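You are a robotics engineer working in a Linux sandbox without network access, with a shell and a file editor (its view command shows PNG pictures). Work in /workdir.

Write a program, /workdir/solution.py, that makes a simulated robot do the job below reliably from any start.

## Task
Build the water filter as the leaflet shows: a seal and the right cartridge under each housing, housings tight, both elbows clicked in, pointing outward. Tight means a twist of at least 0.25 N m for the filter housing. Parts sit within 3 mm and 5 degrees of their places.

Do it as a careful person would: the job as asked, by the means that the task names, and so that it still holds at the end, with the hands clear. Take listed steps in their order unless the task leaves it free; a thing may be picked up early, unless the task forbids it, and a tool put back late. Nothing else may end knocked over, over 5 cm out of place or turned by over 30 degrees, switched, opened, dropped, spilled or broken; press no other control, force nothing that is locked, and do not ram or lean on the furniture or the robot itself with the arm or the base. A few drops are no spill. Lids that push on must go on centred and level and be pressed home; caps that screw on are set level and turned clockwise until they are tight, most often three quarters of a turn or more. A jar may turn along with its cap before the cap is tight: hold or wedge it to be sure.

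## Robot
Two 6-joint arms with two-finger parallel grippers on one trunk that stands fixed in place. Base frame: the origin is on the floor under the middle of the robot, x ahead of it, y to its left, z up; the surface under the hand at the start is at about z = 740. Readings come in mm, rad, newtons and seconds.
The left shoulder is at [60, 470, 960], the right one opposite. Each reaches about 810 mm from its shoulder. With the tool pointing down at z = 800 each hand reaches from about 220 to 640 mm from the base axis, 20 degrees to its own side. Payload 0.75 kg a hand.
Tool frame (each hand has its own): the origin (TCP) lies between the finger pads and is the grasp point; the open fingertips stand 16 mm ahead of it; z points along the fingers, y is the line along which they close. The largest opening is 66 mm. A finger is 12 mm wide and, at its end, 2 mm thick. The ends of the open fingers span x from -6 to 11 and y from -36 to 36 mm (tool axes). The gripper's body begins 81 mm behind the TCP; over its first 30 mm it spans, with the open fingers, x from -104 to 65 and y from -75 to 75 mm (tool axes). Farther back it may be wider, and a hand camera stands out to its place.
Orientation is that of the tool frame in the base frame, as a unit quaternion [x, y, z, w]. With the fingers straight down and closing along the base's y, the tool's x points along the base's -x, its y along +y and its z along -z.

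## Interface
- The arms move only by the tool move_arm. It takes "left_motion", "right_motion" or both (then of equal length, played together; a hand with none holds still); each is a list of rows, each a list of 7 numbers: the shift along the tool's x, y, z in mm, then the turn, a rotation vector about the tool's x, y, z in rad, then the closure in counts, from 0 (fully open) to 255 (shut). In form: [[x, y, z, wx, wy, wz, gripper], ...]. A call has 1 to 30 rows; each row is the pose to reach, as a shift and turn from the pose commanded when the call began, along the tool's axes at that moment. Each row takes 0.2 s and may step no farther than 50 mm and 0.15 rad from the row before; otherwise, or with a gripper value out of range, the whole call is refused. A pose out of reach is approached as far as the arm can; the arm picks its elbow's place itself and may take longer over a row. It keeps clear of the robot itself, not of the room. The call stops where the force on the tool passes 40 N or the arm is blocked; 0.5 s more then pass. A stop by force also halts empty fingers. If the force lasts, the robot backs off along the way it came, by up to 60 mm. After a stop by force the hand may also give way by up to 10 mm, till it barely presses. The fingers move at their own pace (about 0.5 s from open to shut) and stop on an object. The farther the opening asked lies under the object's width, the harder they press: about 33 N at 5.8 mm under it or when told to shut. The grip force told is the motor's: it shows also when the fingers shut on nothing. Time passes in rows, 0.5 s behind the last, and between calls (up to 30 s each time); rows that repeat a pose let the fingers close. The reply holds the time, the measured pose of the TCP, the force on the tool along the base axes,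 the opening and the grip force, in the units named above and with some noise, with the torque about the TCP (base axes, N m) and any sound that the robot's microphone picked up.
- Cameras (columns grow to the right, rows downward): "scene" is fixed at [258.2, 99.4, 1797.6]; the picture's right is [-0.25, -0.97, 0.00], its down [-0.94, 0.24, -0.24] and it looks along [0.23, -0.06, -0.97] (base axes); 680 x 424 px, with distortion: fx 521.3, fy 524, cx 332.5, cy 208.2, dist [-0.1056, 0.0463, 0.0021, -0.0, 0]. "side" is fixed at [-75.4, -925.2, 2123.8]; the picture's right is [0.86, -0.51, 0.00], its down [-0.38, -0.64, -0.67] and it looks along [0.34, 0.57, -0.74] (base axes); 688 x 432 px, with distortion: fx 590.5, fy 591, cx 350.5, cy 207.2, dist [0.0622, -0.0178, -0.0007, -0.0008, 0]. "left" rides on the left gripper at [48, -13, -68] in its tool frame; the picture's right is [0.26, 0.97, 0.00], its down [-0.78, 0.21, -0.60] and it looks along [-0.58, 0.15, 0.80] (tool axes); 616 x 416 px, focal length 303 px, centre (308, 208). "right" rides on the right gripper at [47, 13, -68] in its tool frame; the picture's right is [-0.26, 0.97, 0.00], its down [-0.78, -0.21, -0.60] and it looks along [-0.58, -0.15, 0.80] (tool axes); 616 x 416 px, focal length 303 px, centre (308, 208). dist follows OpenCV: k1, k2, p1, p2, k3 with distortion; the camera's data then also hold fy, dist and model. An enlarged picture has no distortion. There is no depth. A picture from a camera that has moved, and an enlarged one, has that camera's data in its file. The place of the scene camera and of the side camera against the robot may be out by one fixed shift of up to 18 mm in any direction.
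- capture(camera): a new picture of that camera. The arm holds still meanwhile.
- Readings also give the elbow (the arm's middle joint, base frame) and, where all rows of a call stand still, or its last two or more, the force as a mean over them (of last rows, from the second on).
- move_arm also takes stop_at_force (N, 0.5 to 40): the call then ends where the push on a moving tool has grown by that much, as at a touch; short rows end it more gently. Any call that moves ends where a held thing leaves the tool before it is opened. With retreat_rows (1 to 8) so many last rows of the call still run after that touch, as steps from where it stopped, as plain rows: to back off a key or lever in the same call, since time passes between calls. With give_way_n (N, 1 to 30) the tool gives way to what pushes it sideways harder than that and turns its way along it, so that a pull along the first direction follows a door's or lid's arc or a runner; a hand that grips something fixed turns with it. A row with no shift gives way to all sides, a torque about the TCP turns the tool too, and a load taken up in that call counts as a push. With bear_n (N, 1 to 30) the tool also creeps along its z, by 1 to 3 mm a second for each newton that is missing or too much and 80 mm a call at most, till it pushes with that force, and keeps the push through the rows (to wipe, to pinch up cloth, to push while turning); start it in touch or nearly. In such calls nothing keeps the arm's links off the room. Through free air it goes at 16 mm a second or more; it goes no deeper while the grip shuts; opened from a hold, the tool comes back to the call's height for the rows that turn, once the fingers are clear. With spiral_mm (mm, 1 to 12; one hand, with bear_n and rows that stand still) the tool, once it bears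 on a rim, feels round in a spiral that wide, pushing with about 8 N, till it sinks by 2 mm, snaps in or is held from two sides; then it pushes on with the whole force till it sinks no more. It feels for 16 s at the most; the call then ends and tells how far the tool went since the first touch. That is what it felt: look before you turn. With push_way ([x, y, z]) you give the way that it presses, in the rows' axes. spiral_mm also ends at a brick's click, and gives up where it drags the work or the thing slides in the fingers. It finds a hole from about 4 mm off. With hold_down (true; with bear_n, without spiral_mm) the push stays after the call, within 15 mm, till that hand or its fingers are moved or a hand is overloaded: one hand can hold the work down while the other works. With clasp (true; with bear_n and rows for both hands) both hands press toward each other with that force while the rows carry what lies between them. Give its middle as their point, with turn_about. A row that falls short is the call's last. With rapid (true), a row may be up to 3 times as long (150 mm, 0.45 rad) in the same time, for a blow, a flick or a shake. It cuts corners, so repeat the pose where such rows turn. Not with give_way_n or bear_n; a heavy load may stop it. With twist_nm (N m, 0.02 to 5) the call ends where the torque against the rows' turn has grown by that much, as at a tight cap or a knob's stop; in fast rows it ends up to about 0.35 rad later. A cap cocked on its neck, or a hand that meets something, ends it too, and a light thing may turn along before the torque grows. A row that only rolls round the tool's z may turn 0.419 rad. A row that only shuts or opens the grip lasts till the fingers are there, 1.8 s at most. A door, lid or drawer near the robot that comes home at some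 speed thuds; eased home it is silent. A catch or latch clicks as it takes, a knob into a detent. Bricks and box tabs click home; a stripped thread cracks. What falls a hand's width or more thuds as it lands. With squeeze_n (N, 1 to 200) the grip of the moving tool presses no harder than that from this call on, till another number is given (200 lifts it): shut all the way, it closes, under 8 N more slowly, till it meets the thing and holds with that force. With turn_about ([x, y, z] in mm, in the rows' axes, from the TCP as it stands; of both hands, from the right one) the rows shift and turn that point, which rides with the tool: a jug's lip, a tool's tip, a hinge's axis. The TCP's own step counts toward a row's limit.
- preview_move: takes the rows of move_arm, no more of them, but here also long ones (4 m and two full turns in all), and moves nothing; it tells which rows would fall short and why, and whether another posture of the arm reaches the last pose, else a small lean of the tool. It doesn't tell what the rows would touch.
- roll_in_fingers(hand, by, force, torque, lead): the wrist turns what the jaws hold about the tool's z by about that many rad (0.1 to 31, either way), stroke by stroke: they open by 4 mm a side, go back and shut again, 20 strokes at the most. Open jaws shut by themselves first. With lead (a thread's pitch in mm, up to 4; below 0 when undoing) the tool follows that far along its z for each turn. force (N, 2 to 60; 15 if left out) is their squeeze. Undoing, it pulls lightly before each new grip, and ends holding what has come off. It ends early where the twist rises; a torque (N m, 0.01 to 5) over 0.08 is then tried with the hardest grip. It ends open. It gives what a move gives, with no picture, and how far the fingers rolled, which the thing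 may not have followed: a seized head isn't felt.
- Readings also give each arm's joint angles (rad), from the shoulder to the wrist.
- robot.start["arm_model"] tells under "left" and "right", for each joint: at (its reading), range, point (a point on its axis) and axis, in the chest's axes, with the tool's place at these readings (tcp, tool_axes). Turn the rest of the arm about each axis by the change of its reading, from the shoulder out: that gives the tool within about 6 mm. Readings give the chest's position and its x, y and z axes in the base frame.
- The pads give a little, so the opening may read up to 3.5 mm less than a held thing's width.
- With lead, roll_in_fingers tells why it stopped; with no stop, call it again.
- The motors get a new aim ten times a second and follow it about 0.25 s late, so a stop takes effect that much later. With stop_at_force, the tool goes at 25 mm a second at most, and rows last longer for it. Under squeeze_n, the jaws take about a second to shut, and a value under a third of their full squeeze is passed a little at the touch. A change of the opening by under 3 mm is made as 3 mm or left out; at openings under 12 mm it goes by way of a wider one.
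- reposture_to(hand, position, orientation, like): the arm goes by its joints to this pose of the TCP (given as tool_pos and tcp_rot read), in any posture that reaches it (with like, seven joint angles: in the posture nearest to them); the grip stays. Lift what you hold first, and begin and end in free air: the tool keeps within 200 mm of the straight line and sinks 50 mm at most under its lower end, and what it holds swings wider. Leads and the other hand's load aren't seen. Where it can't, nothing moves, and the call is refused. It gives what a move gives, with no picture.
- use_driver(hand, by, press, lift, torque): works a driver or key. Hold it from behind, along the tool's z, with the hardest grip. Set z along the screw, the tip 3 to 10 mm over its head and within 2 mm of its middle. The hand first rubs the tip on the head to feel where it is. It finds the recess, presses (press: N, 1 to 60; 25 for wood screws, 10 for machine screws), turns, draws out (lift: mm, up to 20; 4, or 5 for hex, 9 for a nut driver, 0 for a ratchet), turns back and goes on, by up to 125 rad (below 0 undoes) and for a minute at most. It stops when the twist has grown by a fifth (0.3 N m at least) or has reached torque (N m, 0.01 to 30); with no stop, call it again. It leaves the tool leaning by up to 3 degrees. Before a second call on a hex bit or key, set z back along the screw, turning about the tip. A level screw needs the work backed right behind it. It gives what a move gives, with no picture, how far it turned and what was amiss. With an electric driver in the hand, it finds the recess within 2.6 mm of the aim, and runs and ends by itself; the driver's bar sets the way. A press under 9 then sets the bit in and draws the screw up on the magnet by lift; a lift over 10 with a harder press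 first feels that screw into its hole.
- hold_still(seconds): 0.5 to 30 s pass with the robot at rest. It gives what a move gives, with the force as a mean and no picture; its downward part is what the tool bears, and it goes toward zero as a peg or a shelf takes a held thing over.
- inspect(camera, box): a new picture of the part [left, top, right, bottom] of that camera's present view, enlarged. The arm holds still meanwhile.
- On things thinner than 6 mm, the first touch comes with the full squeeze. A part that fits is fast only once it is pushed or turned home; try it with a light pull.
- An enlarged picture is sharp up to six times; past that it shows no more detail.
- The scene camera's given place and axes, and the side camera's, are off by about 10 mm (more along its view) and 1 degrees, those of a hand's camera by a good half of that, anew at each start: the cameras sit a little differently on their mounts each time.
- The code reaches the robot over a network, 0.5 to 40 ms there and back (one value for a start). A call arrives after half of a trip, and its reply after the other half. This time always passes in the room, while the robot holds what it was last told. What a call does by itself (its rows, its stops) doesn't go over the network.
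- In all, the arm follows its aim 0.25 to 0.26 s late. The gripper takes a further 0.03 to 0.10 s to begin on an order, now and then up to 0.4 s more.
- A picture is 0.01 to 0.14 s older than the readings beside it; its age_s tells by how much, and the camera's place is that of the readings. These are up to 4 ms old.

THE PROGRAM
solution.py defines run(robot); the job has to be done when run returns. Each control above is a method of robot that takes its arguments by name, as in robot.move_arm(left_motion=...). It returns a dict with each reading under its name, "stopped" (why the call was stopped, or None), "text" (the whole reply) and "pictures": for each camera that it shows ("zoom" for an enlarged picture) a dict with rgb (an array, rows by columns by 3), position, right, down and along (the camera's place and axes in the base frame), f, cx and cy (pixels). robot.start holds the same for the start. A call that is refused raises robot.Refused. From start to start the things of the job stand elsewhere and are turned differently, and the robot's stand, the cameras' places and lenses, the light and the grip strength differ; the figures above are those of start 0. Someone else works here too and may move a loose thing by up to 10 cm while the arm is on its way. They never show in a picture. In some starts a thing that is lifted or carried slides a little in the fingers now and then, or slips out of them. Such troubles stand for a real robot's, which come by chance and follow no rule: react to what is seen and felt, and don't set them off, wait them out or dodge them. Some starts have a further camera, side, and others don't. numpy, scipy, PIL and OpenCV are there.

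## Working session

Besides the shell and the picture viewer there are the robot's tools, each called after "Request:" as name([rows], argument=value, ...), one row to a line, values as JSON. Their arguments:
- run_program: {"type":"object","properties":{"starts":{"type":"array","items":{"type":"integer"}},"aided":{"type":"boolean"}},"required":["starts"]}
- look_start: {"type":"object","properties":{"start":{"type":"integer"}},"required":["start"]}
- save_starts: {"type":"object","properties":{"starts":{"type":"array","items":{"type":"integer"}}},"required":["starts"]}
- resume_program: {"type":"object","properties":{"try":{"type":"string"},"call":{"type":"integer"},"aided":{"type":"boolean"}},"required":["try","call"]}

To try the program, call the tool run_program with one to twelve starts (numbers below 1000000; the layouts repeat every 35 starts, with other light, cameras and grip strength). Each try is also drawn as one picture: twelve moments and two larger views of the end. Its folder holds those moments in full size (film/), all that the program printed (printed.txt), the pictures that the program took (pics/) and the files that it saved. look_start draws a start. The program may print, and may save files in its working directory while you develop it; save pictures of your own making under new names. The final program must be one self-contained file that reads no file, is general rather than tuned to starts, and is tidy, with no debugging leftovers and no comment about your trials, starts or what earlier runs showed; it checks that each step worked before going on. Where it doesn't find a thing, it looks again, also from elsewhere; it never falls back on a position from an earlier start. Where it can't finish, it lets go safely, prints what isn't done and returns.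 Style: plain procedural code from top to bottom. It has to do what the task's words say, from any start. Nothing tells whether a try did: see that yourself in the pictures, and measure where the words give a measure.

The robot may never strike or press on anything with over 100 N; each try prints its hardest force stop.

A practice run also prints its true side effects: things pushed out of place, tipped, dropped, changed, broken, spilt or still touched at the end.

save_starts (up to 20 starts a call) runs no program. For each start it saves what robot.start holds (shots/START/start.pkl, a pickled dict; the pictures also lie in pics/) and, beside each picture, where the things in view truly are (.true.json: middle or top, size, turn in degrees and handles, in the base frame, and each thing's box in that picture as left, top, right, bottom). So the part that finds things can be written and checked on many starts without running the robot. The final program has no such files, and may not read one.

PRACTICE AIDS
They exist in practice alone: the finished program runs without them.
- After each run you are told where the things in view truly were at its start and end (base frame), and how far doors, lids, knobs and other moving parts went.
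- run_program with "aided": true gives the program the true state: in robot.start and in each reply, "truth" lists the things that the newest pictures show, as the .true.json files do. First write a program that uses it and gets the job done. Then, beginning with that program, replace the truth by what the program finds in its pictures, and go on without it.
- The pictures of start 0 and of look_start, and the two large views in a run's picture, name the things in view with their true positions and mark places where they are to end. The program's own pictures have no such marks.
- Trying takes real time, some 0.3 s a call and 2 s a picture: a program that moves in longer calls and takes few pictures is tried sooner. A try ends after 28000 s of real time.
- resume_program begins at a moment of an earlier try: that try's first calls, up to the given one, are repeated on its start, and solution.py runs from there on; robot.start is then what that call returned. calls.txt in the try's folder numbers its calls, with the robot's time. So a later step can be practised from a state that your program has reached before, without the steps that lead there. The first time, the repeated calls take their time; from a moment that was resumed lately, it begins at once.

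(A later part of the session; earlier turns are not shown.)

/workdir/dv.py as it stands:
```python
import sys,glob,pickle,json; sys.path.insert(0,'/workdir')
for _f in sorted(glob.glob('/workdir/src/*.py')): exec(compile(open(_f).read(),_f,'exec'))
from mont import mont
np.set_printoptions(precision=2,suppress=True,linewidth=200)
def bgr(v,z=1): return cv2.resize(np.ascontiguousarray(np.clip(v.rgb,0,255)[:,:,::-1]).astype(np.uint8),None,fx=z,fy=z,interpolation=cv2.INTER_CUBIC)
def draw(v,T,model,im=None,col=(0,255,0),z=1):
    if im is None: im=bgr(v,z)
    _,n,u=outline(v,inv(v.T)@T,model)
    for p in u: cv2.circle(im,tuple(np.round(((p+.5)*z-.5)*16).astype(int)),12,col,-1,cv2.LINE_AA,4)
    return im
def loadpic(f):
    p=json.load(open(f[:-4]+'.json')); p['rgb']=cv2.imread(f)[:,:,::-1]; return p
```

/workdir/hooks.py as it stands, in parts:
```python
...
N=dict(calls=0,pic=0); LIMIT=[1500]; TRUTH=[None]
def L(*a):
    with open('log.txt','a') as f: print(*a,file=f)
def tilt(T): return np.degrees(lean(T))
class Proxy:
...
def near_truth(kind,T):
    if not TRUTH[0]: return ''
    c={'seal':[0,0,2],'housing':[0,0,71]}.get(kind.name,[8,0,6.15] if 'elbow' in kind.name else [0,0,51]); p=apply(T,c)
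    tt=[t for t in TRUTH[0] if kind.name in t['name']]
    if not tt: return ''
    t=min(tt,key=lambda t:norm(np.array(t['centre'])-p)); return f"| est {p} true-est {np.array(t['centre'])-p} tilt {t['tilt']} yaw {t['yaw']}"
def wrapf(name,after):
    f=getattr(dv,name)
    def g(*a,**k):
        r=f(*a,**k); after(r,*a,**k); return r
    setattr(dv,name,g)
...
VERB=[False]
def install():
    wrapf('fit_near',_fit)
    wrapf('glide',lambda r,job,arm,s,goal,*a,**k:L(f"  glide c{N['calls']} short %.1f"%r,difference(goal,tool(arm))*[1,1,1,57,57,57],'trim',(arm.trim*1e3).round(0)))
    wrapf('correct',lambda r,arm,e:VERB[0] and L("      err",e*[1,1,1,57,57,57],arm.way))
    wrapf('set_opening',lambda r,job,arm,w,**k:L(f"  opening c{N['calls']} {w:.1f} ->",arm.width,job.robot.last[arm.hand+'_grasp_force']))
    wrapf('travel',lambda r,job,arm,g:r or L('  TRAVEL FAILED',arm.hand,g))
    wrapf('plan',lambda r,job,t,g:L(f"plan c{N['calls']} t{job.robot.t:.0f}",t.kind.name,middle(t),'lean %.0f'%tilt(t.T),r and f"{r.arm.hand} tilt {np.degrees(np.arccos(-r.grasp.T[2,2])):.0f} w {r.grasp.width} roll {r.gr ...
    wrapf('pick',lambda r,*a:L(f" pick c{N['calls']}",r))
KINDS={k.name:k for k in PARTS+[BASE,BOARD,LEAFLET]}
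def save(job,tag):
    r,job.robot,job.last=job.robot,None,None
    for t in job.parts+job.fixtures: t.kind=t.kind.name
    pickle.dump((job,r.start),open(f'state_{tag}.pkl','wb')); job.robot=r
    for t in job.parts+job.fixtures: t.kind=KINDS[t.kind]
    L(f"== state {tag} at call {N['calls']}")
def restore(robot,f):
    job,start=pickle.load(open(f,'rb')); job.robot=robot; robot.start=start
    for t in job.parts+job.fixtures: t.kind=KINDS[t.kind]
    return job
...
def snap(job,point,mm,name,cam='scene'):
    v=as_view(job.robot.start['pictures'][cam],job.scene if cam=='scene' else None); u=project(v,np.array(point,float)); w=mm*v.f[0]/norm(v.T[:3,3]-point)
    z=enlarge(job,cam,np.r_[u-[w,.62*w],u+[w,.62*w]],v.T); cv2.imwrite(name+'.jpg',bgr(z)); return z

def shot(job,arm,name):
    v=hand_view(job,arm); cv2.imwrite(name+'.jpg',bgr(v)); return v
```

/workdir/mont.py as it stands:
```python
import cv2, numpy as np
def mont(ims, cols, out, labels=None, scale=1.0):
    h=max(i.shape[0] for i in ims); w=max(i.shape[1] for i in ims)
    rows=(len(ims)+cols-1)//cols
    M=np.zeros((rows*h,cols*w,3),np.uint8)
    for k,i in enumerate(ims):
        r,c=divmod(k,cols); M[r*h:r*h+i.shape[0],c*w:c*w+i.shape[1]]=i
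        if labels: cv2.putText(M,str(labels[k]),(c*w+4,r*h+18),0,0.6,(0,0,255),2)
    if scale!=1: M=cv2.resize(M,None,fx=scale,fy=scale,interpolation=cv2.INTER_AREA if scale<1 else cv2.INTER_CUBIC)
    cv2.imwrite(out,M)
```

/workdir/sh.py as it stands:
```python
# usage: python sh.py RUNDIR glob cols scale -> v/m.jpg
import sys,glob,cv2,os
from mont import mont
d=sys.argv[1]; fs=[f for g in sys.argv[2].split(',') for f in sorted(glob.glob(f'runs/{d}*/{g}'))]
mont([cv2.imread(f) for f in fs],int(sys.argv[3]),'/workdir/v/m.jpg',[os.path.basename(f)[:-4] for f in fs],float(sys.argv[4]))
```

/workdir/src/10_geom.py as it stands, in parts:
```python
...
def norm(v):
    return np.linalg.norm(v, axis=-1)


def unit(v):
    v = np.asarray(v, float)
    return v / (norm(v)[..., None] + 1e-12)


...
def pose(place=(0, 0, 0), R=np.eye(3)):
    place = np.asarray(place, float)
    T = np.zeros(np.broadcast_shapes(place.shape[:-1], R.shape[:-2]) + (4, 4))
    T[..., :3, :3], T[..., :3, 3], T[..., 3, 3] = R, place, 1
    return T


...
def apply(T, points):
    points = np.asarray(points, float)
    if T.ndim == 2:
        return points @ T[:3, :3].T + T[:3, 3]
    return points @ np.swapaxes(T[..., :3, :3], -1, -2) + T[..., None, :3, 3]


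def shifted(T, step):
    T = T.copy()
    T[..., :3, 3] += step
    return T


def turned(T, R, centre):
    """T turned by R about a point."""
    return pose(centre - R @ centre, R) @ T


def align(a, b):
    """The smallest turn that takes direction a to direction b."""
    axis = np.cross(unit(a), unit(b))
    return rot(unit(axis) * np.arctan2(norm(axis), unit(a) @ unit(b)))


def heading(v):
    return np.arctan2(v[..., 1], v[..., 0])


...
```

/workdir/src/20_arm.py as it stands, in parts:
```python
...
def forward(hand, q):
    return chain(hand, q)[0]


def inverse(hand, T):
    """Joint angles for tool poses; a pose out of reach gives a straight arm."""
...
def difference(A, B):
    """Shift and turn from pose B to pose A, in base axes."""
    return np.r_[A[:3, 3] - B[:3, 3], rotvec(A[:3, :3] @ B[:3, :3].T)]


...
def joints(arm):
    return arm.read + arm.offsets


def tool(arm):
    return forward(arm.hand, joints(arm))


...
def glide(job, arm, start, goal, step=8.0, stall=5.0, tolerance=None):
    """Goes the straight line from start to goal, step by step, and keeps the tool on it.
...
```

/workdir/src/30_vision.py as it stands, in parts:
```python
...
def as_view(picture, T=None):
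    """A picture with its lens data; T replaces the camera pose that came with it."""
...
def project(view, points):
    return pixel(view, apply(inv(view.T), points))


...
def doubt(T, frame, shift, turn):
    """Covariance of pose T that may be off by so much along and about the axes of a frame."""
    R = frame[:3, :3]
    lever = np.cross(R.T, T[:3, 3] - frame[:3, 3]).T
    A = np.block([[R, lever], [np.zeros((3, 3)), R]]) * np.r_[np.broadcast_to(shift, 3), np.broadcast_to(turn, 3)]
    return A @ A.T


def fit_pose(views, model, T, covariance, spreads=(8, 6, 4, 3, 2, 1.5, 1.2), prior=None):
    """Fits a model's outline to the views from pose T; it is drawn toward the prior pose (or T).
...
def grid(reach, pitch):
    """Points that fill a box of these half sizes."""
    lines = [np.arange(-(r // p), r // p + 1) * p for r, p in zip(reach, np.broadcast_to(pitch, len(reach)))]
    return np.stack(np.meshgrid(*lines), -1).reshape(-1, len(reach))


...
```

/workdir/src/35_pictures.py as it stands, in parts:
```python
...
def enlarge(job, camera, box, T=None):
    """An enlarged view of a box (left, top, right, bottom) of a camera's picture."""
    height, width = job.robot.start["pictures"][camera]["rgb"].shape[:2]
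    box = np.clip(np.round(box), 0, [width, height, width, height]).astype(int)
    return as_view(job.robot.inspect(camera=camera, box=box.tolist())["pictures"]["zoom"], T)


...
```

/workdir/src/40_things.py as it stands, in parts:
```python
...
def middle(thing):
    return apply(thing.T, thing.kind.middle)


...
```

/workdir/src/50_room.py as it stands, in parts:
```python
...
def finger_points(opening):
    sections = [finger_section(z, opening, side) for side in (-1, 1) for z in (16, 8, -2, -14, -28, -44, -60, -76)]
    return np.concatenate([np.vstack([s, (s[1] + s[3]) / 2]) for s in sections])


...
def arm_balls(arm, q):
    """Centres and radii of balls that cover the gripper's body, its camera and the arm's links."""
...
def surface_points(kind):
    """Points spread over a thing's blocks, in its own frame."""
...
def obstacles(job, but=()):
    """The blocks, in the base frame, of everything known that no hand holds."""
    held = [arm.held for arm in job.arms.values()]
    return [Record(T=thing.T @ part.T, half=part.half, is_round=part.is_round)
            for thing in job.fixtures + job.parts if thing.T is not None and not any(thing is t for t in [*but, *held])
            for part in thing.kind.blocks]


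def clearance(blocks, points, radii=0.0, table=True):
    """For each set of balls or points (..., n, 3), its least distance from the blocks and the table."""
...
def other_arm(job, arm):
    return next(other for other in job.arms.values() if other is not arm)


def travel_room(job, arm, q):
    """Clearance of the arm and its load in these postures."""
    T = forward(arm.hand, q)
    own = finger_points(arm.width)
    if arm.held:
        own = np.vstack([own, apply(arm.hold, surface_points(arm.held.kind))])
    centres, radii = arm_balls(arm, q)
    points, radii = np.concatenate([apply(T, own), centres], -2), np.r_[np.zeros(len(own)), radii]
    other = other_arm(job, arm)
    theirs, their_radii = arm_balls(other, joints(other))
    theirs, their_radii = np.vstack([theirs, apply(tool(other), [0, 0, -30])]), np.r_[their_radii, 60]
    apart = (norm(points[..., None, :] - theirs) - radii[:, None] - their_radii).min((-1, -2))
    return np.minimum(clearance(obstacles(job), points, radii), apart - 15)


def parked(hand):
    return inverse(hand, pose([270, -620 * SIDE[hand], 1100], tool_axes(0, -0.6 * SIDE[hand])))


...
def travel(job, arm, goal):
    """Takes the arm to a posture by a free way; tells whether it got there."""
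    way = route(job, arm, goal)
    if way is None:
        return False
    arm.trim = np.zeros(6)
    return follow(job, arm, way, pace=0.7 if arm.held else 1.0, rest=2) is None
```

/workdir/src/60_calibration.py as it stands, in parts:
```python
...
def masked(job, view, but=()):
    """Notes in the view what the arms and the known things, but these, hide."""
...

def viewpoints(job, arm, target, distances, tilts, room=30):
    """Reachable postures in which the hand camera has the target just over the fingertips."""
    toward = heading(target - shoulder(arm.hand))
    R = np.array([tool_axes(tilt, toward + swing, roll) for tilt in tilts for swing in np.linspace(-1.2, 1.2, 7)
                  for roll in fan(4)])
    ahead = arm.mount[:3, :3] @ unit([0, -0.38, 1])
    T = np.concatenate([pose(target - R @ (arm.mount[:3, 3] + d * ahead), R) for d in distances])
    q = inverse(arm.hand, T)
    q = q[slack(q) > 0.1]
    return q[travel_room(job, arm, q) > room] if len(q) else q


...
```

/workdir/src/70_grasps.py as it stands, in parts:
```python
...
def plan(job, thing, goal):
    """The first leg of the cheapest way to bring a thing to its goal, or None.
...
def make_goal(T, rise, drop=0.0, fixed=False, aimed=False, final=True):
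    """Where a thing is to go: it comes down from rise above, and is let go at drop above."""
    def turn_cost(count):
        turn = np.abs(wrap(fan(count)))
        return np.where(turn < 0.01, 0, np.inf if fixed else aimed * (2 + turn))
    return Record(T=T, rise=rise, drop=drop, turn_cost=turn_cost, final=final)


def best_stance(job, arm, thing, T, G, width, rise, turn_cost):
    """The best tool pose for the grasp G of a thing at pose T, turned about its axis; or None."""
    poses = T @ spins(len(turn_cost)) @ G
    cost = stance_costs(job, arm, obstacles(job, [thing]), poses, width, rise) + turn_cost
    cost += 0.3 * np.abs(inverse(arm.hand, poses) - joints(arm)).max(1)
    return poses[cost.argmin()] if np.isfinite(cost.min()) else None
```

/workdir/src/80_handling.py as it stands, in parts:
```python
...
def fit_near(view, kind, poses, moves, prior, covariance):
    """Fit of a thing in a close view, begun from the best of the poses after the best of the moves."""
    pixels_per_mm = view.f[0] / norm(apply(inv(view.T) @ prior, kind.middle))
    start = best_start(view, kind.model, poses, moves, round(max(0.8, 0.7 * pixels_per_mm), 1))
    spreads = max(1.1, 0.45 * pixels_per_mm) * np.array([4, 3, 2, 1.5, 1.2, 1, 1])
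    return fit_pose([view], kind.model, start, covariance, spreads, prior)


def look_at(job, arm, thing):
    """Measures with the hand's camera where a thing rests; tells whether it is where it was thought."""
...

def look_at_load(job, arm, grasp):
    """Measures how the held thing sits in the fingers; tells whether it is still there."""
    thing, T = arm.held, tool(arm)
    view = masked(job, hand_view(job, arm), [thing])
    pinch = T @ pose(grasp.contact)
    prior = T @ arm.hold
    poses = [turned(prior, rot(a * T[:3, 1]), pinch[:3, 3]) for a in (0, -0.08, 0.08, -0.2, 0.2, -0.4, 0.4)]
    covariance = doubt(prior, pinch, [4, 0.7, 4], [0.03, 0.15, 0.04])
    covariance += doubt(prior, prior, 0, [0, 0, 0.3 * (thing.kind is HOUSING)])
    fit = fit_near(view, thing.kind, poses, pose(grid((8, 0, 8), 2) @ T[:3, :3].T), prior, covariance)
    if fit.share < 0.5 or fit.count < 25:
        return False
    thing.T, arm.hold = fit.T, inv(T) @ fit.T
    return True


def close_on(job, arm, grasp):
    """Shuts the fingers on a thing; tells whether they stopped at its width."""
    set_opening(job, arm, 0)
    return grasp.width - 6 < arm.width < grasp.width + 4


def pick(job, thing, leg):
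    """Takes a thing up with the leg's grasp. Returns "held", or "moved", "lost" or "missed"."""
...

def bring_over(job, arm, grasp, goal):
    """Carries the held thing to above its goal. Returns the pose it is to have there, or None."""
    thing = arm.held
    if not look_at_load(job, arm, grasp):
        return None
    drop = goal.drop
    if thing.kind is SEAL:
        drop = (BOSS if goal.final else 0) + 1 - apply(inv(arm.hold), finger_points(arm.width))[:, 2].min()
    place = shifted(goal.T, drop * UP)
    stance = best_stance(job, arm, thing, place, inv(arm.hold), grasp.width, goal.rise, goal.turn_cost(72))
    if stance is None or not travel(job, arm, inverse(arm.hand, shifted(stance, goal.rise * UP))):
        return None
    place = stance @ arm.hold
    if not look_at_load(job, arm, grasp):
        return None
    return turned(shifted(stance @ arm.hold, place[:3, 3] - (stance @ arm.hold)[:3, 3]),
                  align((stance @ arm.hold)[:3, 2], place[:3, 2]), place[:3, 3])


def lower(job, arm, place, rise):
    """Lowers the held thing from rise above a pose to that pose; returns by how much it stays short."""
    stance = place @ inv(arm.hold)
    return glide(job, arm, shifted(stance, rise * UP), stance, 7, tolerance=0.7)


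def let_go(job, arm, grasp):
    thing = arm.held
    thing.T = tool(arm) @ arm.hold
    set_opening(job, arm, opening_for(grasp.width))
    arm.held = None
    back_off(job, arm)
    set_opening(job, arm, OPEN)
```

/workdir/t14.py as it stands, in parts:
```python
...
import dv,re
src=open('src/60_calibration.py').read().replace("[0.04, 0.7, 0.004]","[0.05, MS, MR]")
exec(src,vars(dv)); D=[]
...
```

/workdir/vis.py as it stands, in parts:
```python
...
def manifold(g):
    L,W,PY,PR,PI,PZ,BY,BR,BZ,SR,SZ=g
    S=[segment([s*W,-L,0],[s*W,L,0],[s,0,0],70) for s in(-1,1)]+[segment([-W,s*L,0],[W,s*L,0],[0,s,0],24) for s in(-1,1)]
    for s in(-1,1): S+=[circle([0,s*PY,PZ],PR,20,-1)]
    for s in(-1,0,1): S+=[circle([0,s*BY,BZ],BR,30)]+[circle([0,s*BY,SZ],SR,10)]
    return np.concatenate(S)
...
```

View /workdir/v/m.jpg

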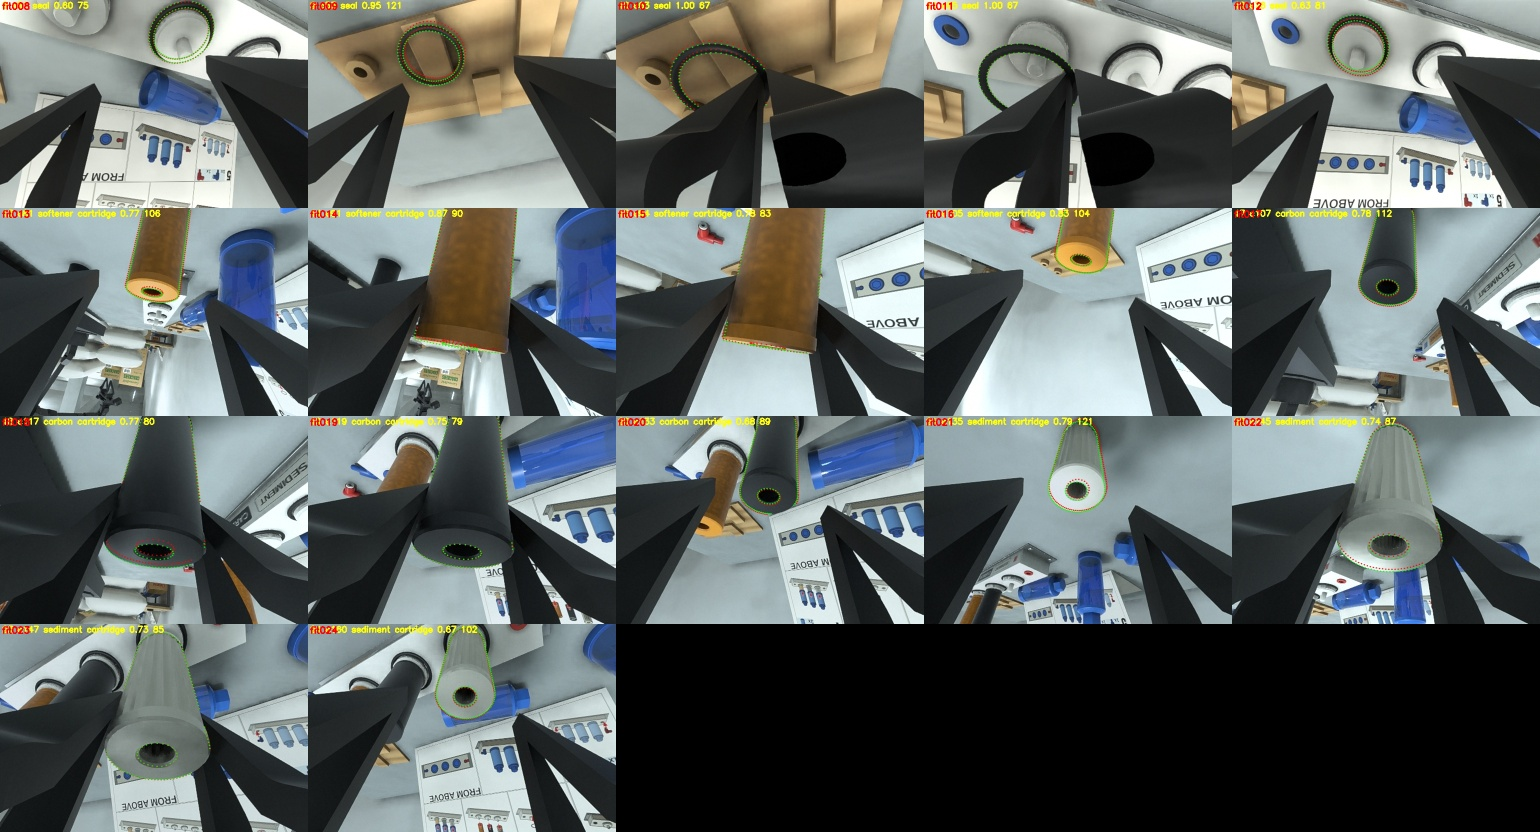

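```bash
cd /workdir && tail -2 runs/017_start0/calls.txt; head -2 runs/017_start0/calls.txt
cat > solution.py <<'E'
import sys; sys.path.insert(0,'/workdir')
import hooks,dv
hooks.install()
from hooks import *
from dv import *
def move(job,thing,goal):
    for k in range(4):
        leg=plan(job,thing,goal)
        if pick(job,thing,leg)!='held': continue
        place=bring_over(job,leg.arm,leg.grasp,leg.goal)
        assert place is not None
        lower(job,leg.arm,place,leg.goal.rise); shot(job,leg.arm,f"low{N['calls']}"); L('  at release',near_truth(thing.kind,tool(leg.arm)@leg.arm.hold))
        if leg.goal.final: return leg
        let_go(job,leg.arm,leg.grasp); thing.T=place.copy(); thing.T[2,3]=leg.goal.T[2,3]
        look_at(job,leg.arm,thing)
def run(robot):
    LIMIT[0]=400; robot=Proxy(robot); job=restore(robot,'/workdir/runs/017_start0/state_cart.pkl'); M=job.manifold.T
    hs=[p for p in job.parts if p.kind is HOUSING]
    for h in hs: L(middle(h),tilt(h.T))
    h=min(hs,key=lambda h:abs(middle(h)[1]-261)); VERB[0]=True
    leg=move(job,h,make_goal(M@pose([0,85,0]),140,0))
    save(job,'h1')
    snap(job,apply(M,[0,85,40]),150,'side','side')
E
```

```text
196 290.8 s move_arm
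197 290.9 s capture
1 4.8 s move_arm
2 7.9 s move_arm
```

Request:
resume_program(try="017_start0", call=197, aided=true)

```text
start 0: the program crashed; ended at 304 s after 12 calls; force stops 0; side effects: filter bowl1 is still touched; picture: runs/018_start0/film.png
truly, at the start (base frame, mm): seal ring middle [608.0, -218.0, 760.0], turned -101.0 degrees; sediment cartridge middle [345.0, 411.0, 791.0], turned 98.0 degrees; seal ring middle [590.0, -307.0, 760.0], turned -101.0 degrees; carbon cartridge middle [299.0, 122.0, 791.0], turned 134.0 degrees; seal ring middle [661.0, -274.0, 760.0], turned -101.0 degrees; softener cartridge middle [462.0, 309.0, 791.0], turned 166.0 degrees; filter housing middle [585.0, 73.0, 769.0], turned 110.0 degrees; filter housing middle [566.0, 261.0, 811.0], turned -72.0 degrees; filter housing middle [584.0, 397.0, 769.0], turned -106.0 degrees; red elbow middle [475.0, -287.0, 749.0], turned -68.0 degrees; blue elbow middle [454.0, -206.0, 750.0], turned 124.0 degrees; parts board middle [625.0, -300.0, 750.0], turned -101.0 degrees; leaflet middle [754.0, 63.0, 873.0], turned -88.0 degrees
truly, at the end (base frame, mm): seal ring middle [480.0, 85.0, 782.0], turned -46.0 degrees; sediment cartridge middle [479.0, 86.0, 843.0], turned 115.0 degrees; seal ring middle [480.0, -85.0, 782.0], turned -55.0 degrees; carbon cartridge middle [479.0, 1.0, 843.0], turned 177.0 degrees; seal ring middle [480.0, 0.0, 782.0], turned -62.0 degrees; softener cartridge middle [480.0, -85.0, 843.0], turned -149.0 degrees; filter housing middle [585.0, 73.0, 769.0], turned 110.0 degrees; filter housing middle [566.0, 261.0, 844.0], turned -72.0 degrees; filter housing middle [584.0, 397.0, 769.0], turned -106.0 degrees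; red elbow middle [475.0, -287.0, 749.0], turned -68.0 degrees; blue elbow middle [454.0, -206.0, 750.0], turned 124.0 degrees; leaflet middle [754.0, 63.0, 873.0], turned -88.0 degrees
Traceback (most recent call last):
  File "solution.py", line 21, in run
    leg=move(job,h,make_goal(M@pose([0,85,0]),140,0))
  File "solution.py", line 11, in move
    assert place is not None
           ^^^^^^^^^^^^^^^^^
AssertionError
```

```bash
cd /workdir && cat runs/018_start0/log.txt | grep -v opening; tail -5 runs/018_start0/printed.txt; python sh.py 018 '*.jpg' 3 0.7
```

```text
[565.06 262.41 804.88] 0.2313131845820625
[588.44 403.82 767.98] 90.95817912122297
[582.06  68.   768.39] 90.5168189338535
plan c0 t0 housing [565.06 262.41 804.88] lean 0 left tilt 20 w 55.2 roll False cost 0.2 to [478.57  86.15 780.  ] final True
  fit1 c2 housing share 0.74 n 89 moved [-0.4  -0.59  0.44] [-0.   0.  17.6] lean 0.2 | est [564.67 261.8  811.33] true-est [ 1.33 -0.8  -0.33] tilt 0 yaw -72.0
      err [ 0.84 -2.14  2.34 -0.24 -0.09  0.28] [ 1.  1. -1. -1. -1.  1.]
      err [ 2.16 -1.31  2.22 -0.16 -0.32 -0.1 ] [ 1.  1. -1.  1. -1.  1.]
      err [ 1.16  0.88  0.84 -0.14 -0.01  0.04] [ 1.  1. -1.  1. -1. -1.]
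      err [ 0.37  0.09  0.11  0.1  -0.22  0.16] [-1.  1. -1.  1. -1. -1.]
      err [ 0.21 -0.43  0.56 -0.09  0.02 -0.11] [ 1.  1. -1. -1. -1.  1.]
      err [ 0.18  0.61  0.75 -0.16 -0.1  -0.04] [ 1.  1. -1.  1. -1. -1.]
  glide c9 short -0.3 [ 0.43 -0.11  0.42 -0.25 -0.29 -0.05] trim [ -0.   1. -10.   1.   5.   1.]
 pick c11 held
  fit2 c12 housing share 0.44 n 45 moved [ 0.29 -0.68 -1.95] [-0.1  1.   0.4] lean 1.6 | est [564.4  262.16 842.41] true-est [ 1.6  -1.16  1.59] tilt 0 yaw -72.0
    leg=move(job,h,make_goal(M@pose([0,85,0]),140,0))
  File "solution.py", line 11, in move
    assert place is not None
           ^^^^^^^^^^^^^^^^^
AssertionError
```

View /workdir/v/m.jpg

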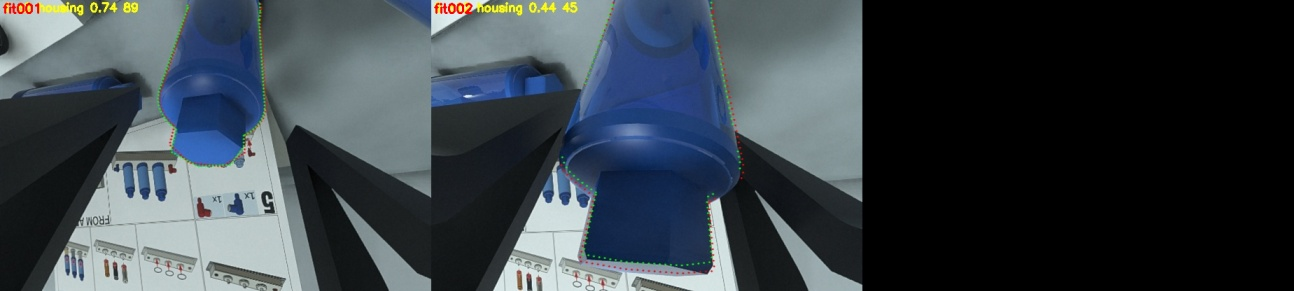

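```bash
cd /workdir && cat > t16.py <<'E'
from dv import *
ims=[]
for n in (1,2):
    v,k,poses,moves,prior,cov,r=pickle.load(open(f'runs/018_start0/fit00{n}.pkl','rb')); v.rgb=v.rgb.astype(np.float32); v.hidden=None
    v.rgb=255*(v.rgb/255)**.6
    ims.append(draw(v,r.T,HOUSING.model,z=2.4)[:,250:1200] if n==2 else draw(v,r.T,HOUSING.model,z=4)[:998,1000:1950])
    print(np.degrees(heading(r.T[:3,0])))
cv2.imwrite('v/m.jpg',np.hstack([i[:998] for i in ims]))
E
python t16.py
```

```text
18.402836433068327
19.076418462279637
```

View /workdir/v/m.jpg

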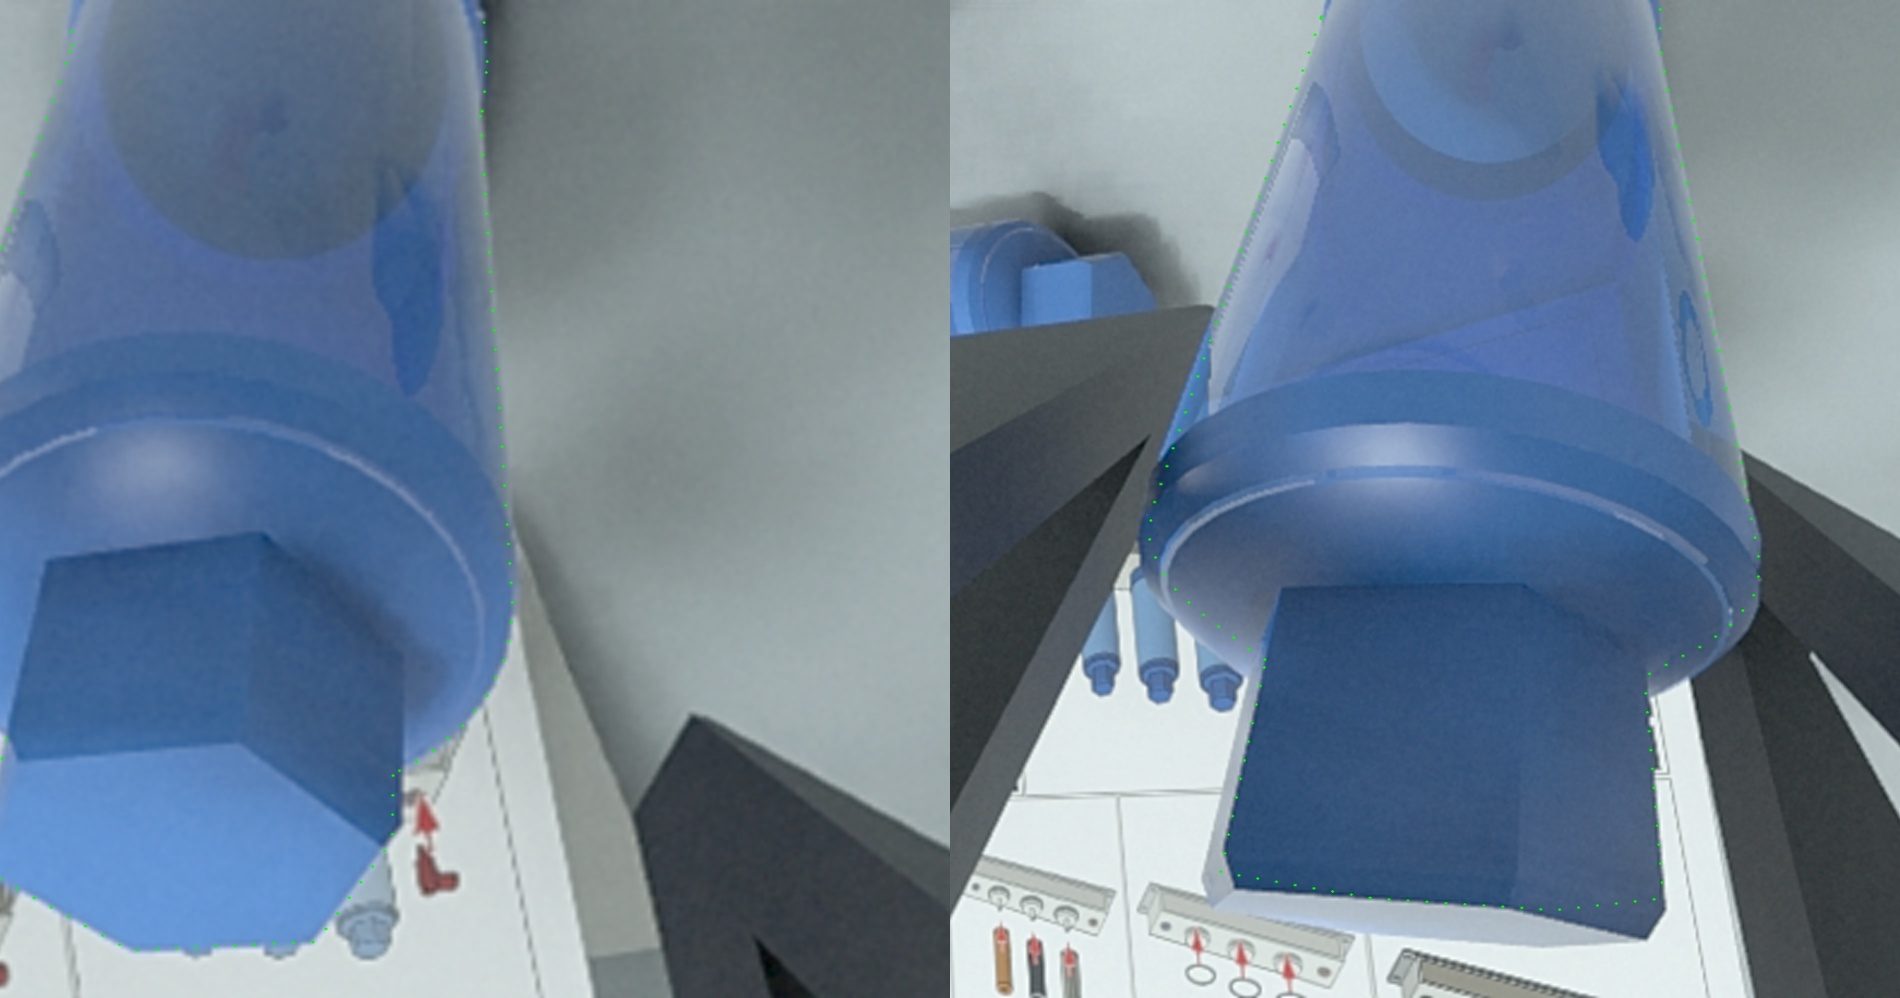

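```bash
cd /workdir
cat > solution.py <<'E'
import sys; sys.path.insert(0,'/workdir')
import hooks,dv
hooks.install()
from hooks import *
from dv import *
dv.look_at_load=lambda *a:True
def move(job,thing,goal):
    for k in range(4):
        leg=plan(job,thing,goal)
        if pick(job,thing,leg)!='held': continue
        place=bring_over(job,leg.arm,leg.grasp,leg.goal)
        assert place is not None
        o=other_arm(job,leg.arm); tg=apply(place,[0,0,60])
        q=viewpoints(job,o,tg,(260,),(.85,),60); q=q[np.argmin(np.abs(q[:,3])+np.abs(q[:,5]))]; travel(job,o,q); shot(job,o,'obs0')
        lower(job,leg.arm,place,leg.goal.rise); shot(job,o,f"obs1"); L('  at release',near_truth(thing.kind,tool(leg.arm)@leg.arm.hold))
        if leg.goal.final: return leg
def run(robot):
    LIMIT[0]=400; robot=Proxy(robot); job=restore(robot,'/workdir/runs/017_start0/state_cart.pkl'); M=job.manifold.T
    hs=[p for p in job.parts if p.kind is HOUSING]
    h=min(hs,key=lambda h:abs(middle(h)[1]-261)); VERB[0]=True
    leg=move(job,h,make_goal(M@pose([0,85,0]),140,0))
    save(job,'h1')
    snap(job,apply(M,[0,85,40]),150,'side','side')
E
python - <<'E'
s=open('/workdir/hooks.py').read()
s=s.replace("""    for t in job.parts+job.fixtures: t.kind=t.kind.name
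""","""    for t in job.parts+job.fixtures: t.kind=t.kind.name
""")
E
```

```text
(no output)
```

Request:
resume_program(try="017_start0", call=197, aided=true)

```text
start 0: the program crashed; ended at 308 s after 12 calls; force stops 0; side effects: filter bowl1 is still touched; picture: runs/019_start0/film.png
truly, at the start (base frame, mm): seal ring middle [608.0, -218.0, 760.0], turned -101.0 degrees; sediment cartridge middle [345.0, 411.0, 791.0], turned 98.0 degrees; seal ring middle [590.0, -307.0, 760.0], turned -101.0 degrees; carbon cartridge middle [299.0, 122.0, 791.0], turned 134.0 degrees; seal ring middle [661.0, -274.0, 760.0], turned -101.0 degrees; softener cartridge middle [462.0, 309.0, 791.0], turned 166.0 degrees; filter housing middle [585.0, 73.0, 769.0], turned 110.0 degrees; filter housing middle [566.0, 261.0, 811.0], turned -72.0 degrees; filter housing middle [584.0, 397.0, 769.0], turned -106.0 degrees; red elbow middle [475.0, -287.0, 749.0], turned -68.0 degrees; blue elbow middle [454.0, -206.0, 750.0], turned 124.0 degrees; parts board middle [625.0, -300.0, 750.0], turned -101.0 degrees; leaflet middle [754.0, 63.0, 873.0], turned -88.0 degrees
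truly, at the end (base frame, mm): seal ring middle [480.0, 85.0, 782.0], turned -46.0 degrees; sediment cartridge middle [479.0, 86.0, 843.0], turned 115.0 degrees; seal ring middle [480.0, -85.0, 782.0], turned -55.0 degrees; carbon cartridge middle [479.0, 1.0, 843.0], turned 177.0 degrees; seal ring middle [480.0, 0.0, 782.0], turned -62.0 degrees; softener cartridge middle [480.0, -85.0, 843.0], turned -149.0 degrees; filter housing middle [585.0, 73.0, 769.0], turned 110.0 degrees; filter housing middle [480.0, 84.0, 986.0], turned -91.0 degrees; filter housing middle [584.0, 397.0, 769.0], turned -106.0 degrees; red elbow middle [475.0, -287.0, 749.0], turned -68.0 degrees; blue elbow middle [454.0, -206.0, 750.0], turned 124.0 degrees; leaflet middle [754.0, 63.0, 873.0], turned -88.0 degrees
Traceback (most recent call last):
  File "solution.py", line 21, in run
    leg=move(job,h,make_goal(M@pose([0,85,0]),140,0))
  File "solution.py", line 14, in move
    q=viewpoints(job,o,tg,(260,),(.85,),60); q=q[np.argmin(np.abs(q[:,3])+np.abs(q[:,5]))]; travel(job,o,q); shot(job,o,'obs0')
                                                 ~~~~~~~~~^^^^^^^^^^^^^^^^^^^^^^^^^^^^^^^
ValueError: attempt to get argmin of an empty sequence
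```

```bash
cd /workdir && cat runs/019_start0/log.txt | grep -v opening | tail -n +11; tail -1 runs/019_start0/calls.txt; python sh.py 019 'obs*.jpg,side.jpg' 3 1
```

```text
209 307.6 s move_arm
Traceback (most recent call last):
  File "/workdir/sh.py", line 5, in <module>
    mont([cv2.imread(f) for f in fs],int(sys.argv[3]),'/workdir/v/m.jpg',[os.path.basename(f)[:-4] for f in fs],float(sys.argv[4]))
    ~~~~^^^^^^^^^^^^^^^^^^^^^^^^^^^^^^^^^^^^^^^^^^^^^^^^^^^^^^^^^^^^^^^^^^^^^^^^^^^^^^^^^^^^^^^^^^^^^^^^^^^^^^^^^^^^^^^^^^^^^^^^^^^
  File "/workdir/mont.py", line 3, in mont
    h=max(i.shape[0] for i in ims); w=max(i.shape[1] for i in ims)
ValueError: max() iterable argument is empty
```

View /workdir/v/m.jpg

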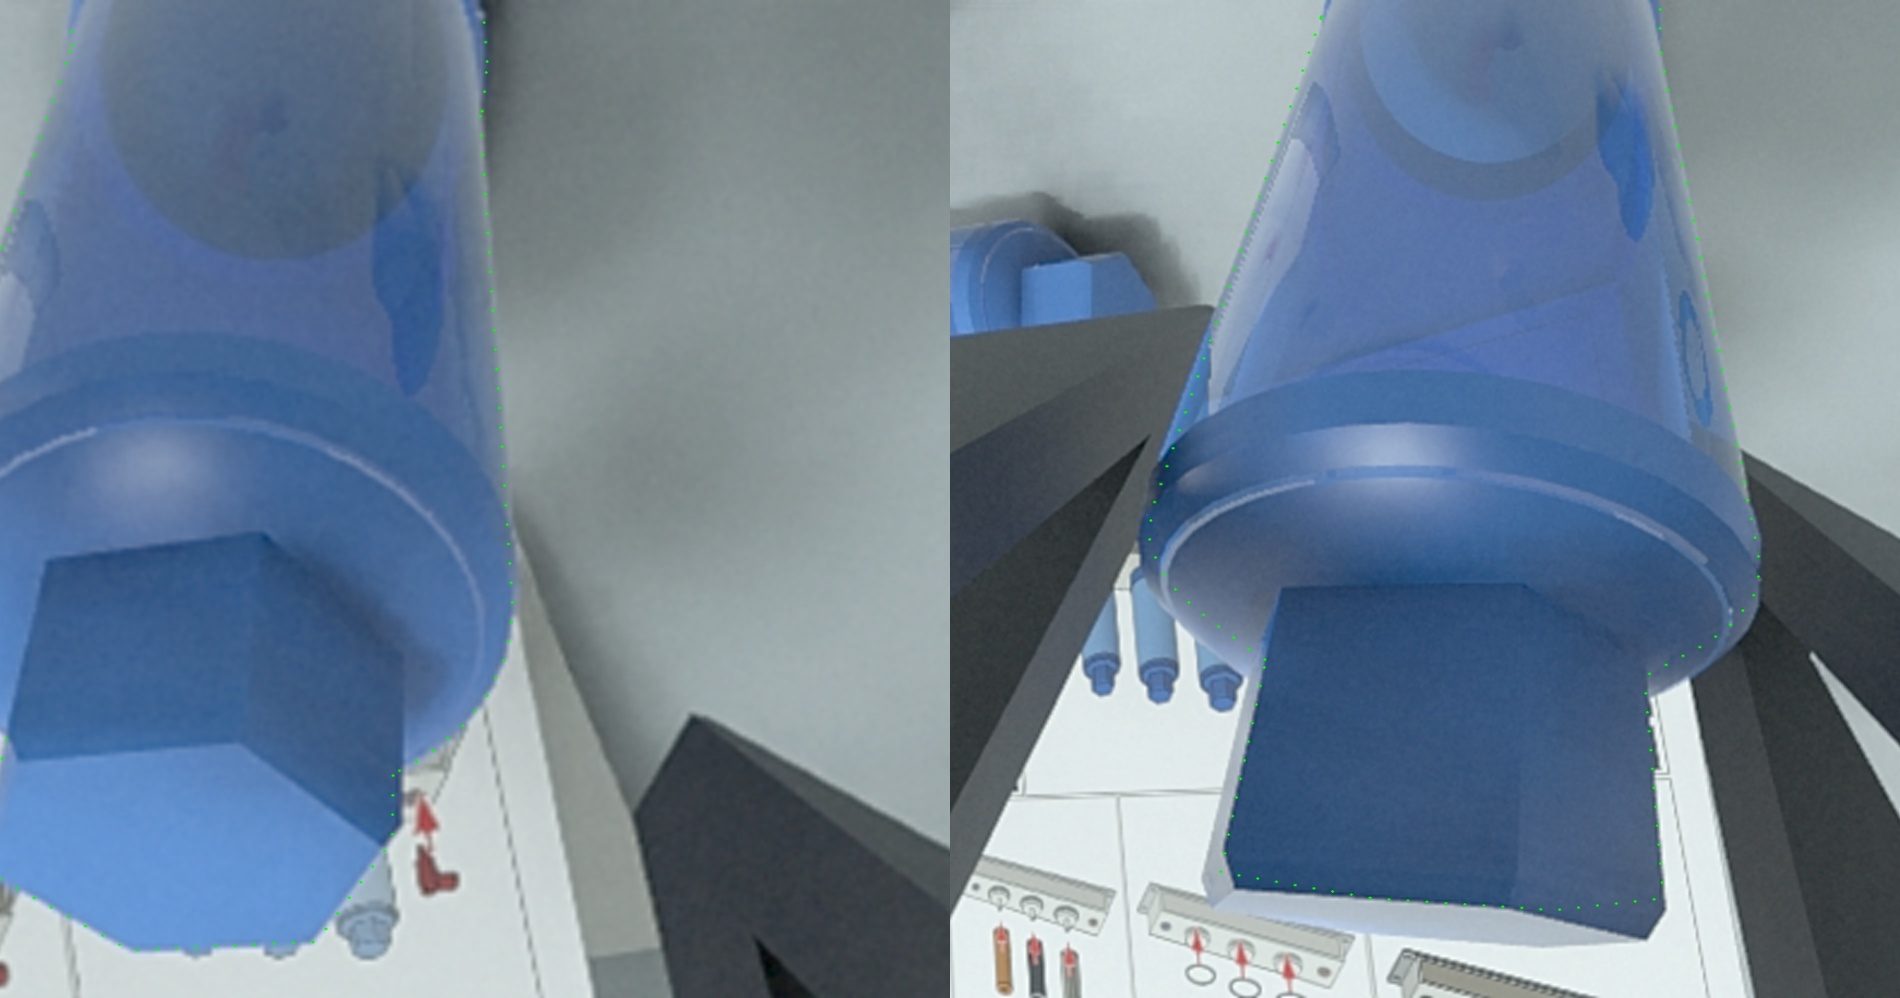

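```bash
cd /workdir && python - <<'E'
s=open('src/50_room.py').read()
a=s.index("def travel_room"); b=s.index("def parked")
s=s[:a]+'''def arm_spheres(arm, q):
    """Balls that cover the whole arm with its fingers and its load."""
    centres, radii = arm_balls(arm, q)
    extra = np.array([[0, s * (arm.width / 2 + y), z, r] for s in (-1, 1)
                      for y, z, r in ((2, 8, 10), (6, -12, 16), (12, -45, 28))], float)
    if arm.held:
        load = apply(arm.hold, surface_points(arm.held.kind))
        extra = np.vstack([extra, np.c_[load, np.zeros(len(load))]])
    return np.concatenate([centres, apply(forward(arm.hand, q), extra[:, :3])], -2), np.r_[radii, extra[:, 3]]


def apart(points, radii, arm, q):
    """For each set of balls, its least distance from an arm in a posture."""
    centres, their_radii = arm_spheres(arm, q)
    return (norm(points[..., None, :] - centres) - np.reshape(radii, (-1, 1)) - their_radii).min((-1, -2))


def travel_room(job, arm, q):
    """Clearance of the arm and its load in these postures."""
    own = finger_points(arm.width)
    if arm.held:
        own = np.vstack([own, apply(arm.hold, surface_points(arm.held.kind))])
    centres, radii = arm_balls(arm, q)
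    points = np.concatenate([apply(forward(arm.hand, q), own), centres], -2)
    other = other_arm(job, arm)
    return np.minimum(clearance(obstacles(job), points, np.r_[np.zeros(len(own)), radii]),
                      apart(*arm_spheres(arm, q), other, joints(other)) - 15)


'''+s[b:]
open('src/50_room.py','w').write(s)

s=open('src/60_calibration.py').read()
s=s.replace('''def viewpoints(job, arm, target, distances, tilts, room=30):
    """Reachable postures in which the hand camera has the target just over the fingertips."""''','''def viewpoints(job, arm, target, distances, tilts, room=30, over=0.38):
    """Reachable postures in which the hand camera has the target so far over the picture's middle."""''')
s=s.replace("unit([0, -0.38, 1])","unit([0, -over, 1])")
open('src/60_calibration.py','w').write(s)

s=open('src/80_handling.py').read()
a=s.index("def look_at_load"); b=s.index("def close_on")
s=s[:a]+'''def look_out(job, arm, target, thing, postures=(), distances=(200, 260, 330, 420)):
    """Takes a free hand to where it has a clear view of the target; tells whether it got there.

    It keeps out of the way of the other arm, also in the postures that this is yet to take.
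    """
    other = other_arm(job, arm)
    q = viewpoints(job, arm, target, distances, (0.1, 0.4, 0.7), 30, 0.15)
    for posture in postures:
        q = q[apart(*arm_spheres(arm, q), other, posture) > 45] if len(q) else q
    if not len(q):
        return False
    rays = (forward(arm.hand, q) @ arm.mount)[:, :3, 3] - target
    points = target + unit(rays)[:, None] * np.linspace(35, norm(rays), 24).T[..., None]
    bare = Record(**{**vars(other), "held": None})
    free = np.minimum(clearance(obstacles(job, [thing]), points, table=False), apart(points, 0, bare, joints(other)))
    across = np.abs(unit(rays) @ tool(other)[:3, 1]) if other.held else 1
    cost = (3 * np.maximum(1 - free / 25, 0) + 2 * (1 - across) + norm(rays) / 200
            + 0.15 * np.abs(q - joints(arm)).max(1) + 2 * np.maximum(unit(rays)[:, 2] - 0.6, 0))
    return any(travel(job, arm, posture) for posture in q[np.argsort(cost)[:3]])


def close_view(job, arm, points, but):
    """An enlarged view of these points by a hand's camera, set right by what it shows of the manifold."""
    whole = as_view(job.robot.start["pictures"][arm.hand], tool(arm) @ arm.mount)
    u, size = project(whole, points), np.array(whole.rgb.shape[1::-1])
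    half = size / 2 * np.clip(((np.ptp(u, axis=0) + 40) / size).max(), 0.25, 1)
    centre = np.clip((u.min(0) + u.max(0)) / 2, half, size - half)
    view = masked(job, enlarge(job, arm.hand, np.r_[centre - half, centre + half], whole.T))
    T = job.manifold.T
    spreads = view.f[0] / whole.f[0] * np.array([3, 2, 1.5, 1, 0.8]) + 0.5
    fit = fit_pose([view], MANIFOLD, T, doubt(T, view.T, 0.5, 0.004), spreads)
    if fit.share > 0.45 and fit.count > 25:
        view.T = T @ inv(fit.T) @ view.T
    job.last = fit
    return masked(job, view, but)


def look_at_load(job, arm, grasp, view):
    """Measures in a view how the held thing sits in the fingers; tells whether that worked."""
    thing, T = arm.held, tool(arm)
    pinch = T @ pose(grasp.contact)
    prior = T @ arm.hold
    poses = [turned(prior, rot(a * T[:3, 1]), pinch[:3, 3]) for a in (0, -0.08, 0.08, -0.2, 0.2, -0.4, 0.4)]
    covariance = doubt(prior, pinch, [4, 0.7, 4], [0.02, 0.15, 0.02])
    covariance += doubt(prior, prior, 0, [0, 0, 0.3 * (thing.kind is HOUSING)])
    fit = fit_near(view, thing.kind, poses, pose(grid((8, 0, 8), 2) @ T[:3, :3].T), prior, covariance)
    if fit.share < 0.5 or fit.count < 25:
        return False
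    thing.T, arm.hold = fit.T, inv(T) @ fit.T
    return True


'''+s[b:]
a=s.index("def bring_over"); b=s.index("def let_go")
s=s[:a]+s[b:]
open('src/80_handling.py','w').write(s)
s=open('hooks.py').read()
s=s.replace("""    wrapf('pick',""","""    wrapf('close_view',lambda r,job,*a:L(f"  close_view zoom {r.f[0]/303:.1f} manifold share {job.last.share:.2f} n {job.last.count}",difference(job.last.T,job.manifold.T)*[1,1,1,57,57,57]))
    wrapf('look_out',lambda r,job,arm,tg,*a,**k:L(f"  look_out c{N['calls']}",r,(tool(arm)@arm.mount)[:3,3]-tg))
    wrapf('pick',""")
open('hooks.py','w').write(s)
E
cat > solution.py <<'E'
import sys; sys.path.insert(0,'/workdir')
import hooks,dv
hooks.install()
from hooks import *
from dv import *
def level(arm,T):
    P=tool(arm)@arm.hold
    return pose(T[:3,3],align(P[:3,2],T[:3,2])@P[:3,:3])@inv(arm.hold)
def move(job,thing,goal):
    for k in range(4):
        leg=plan(job,thing,goal); arm=leg.arm; o=other_arm(job,arm); goal1=leg.goal
        if pick(job,thing,leg)!='held': continue
        st=best_stance(job,arm,thing,goal1.T,inv(arm.hold),leg.grasp.width,goal1.rise,goal1.turn_cost(72))
        travel(job,arm,inverse(arm.hand,shifted(st,goal1.rise*UP)))
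        look_out(job,o,apply(goal1.T,[0,0,90]),thing,[inverse(arm.hand,st)])
        for a,b in ((140,122),(122,22),(22,-5)):
            pts=np.vstack([apply(tool(arm)@arm.hold,surface_points(thing.kind)),goal1.T[:3,3]])
            look_at_load(job,arm,leg.grasp,close_view(job,o,pts,[thing]))
            st=level(arm,goal1.T); glide(job,arm,shifted(st,a*UP),shifted(st,b*UP),8 if a-b<50 else 16,tolerance=.7)
        look_at_load(job,arm,leg.grasp,close_view(job,o,pts,[thing]))
        return leg
def run(robot):
    LIMIT[0]=400; robot=Proxy(robot); job=restore(robot,'/workdir/runs/017_start0/state_cart.pkl'); M=job.manifold.T
    hs=[p for p in job.parts if p.kind is HOUSING]
    h=min(hs,key=lambda h:abs(middle(h)[1]-261)); VERB[0]=True
    leg=move(job,h,make_goal(M@pose([0,85,0]),140,0))
    save(job,'h1')
E
```

```text
(no output)
```

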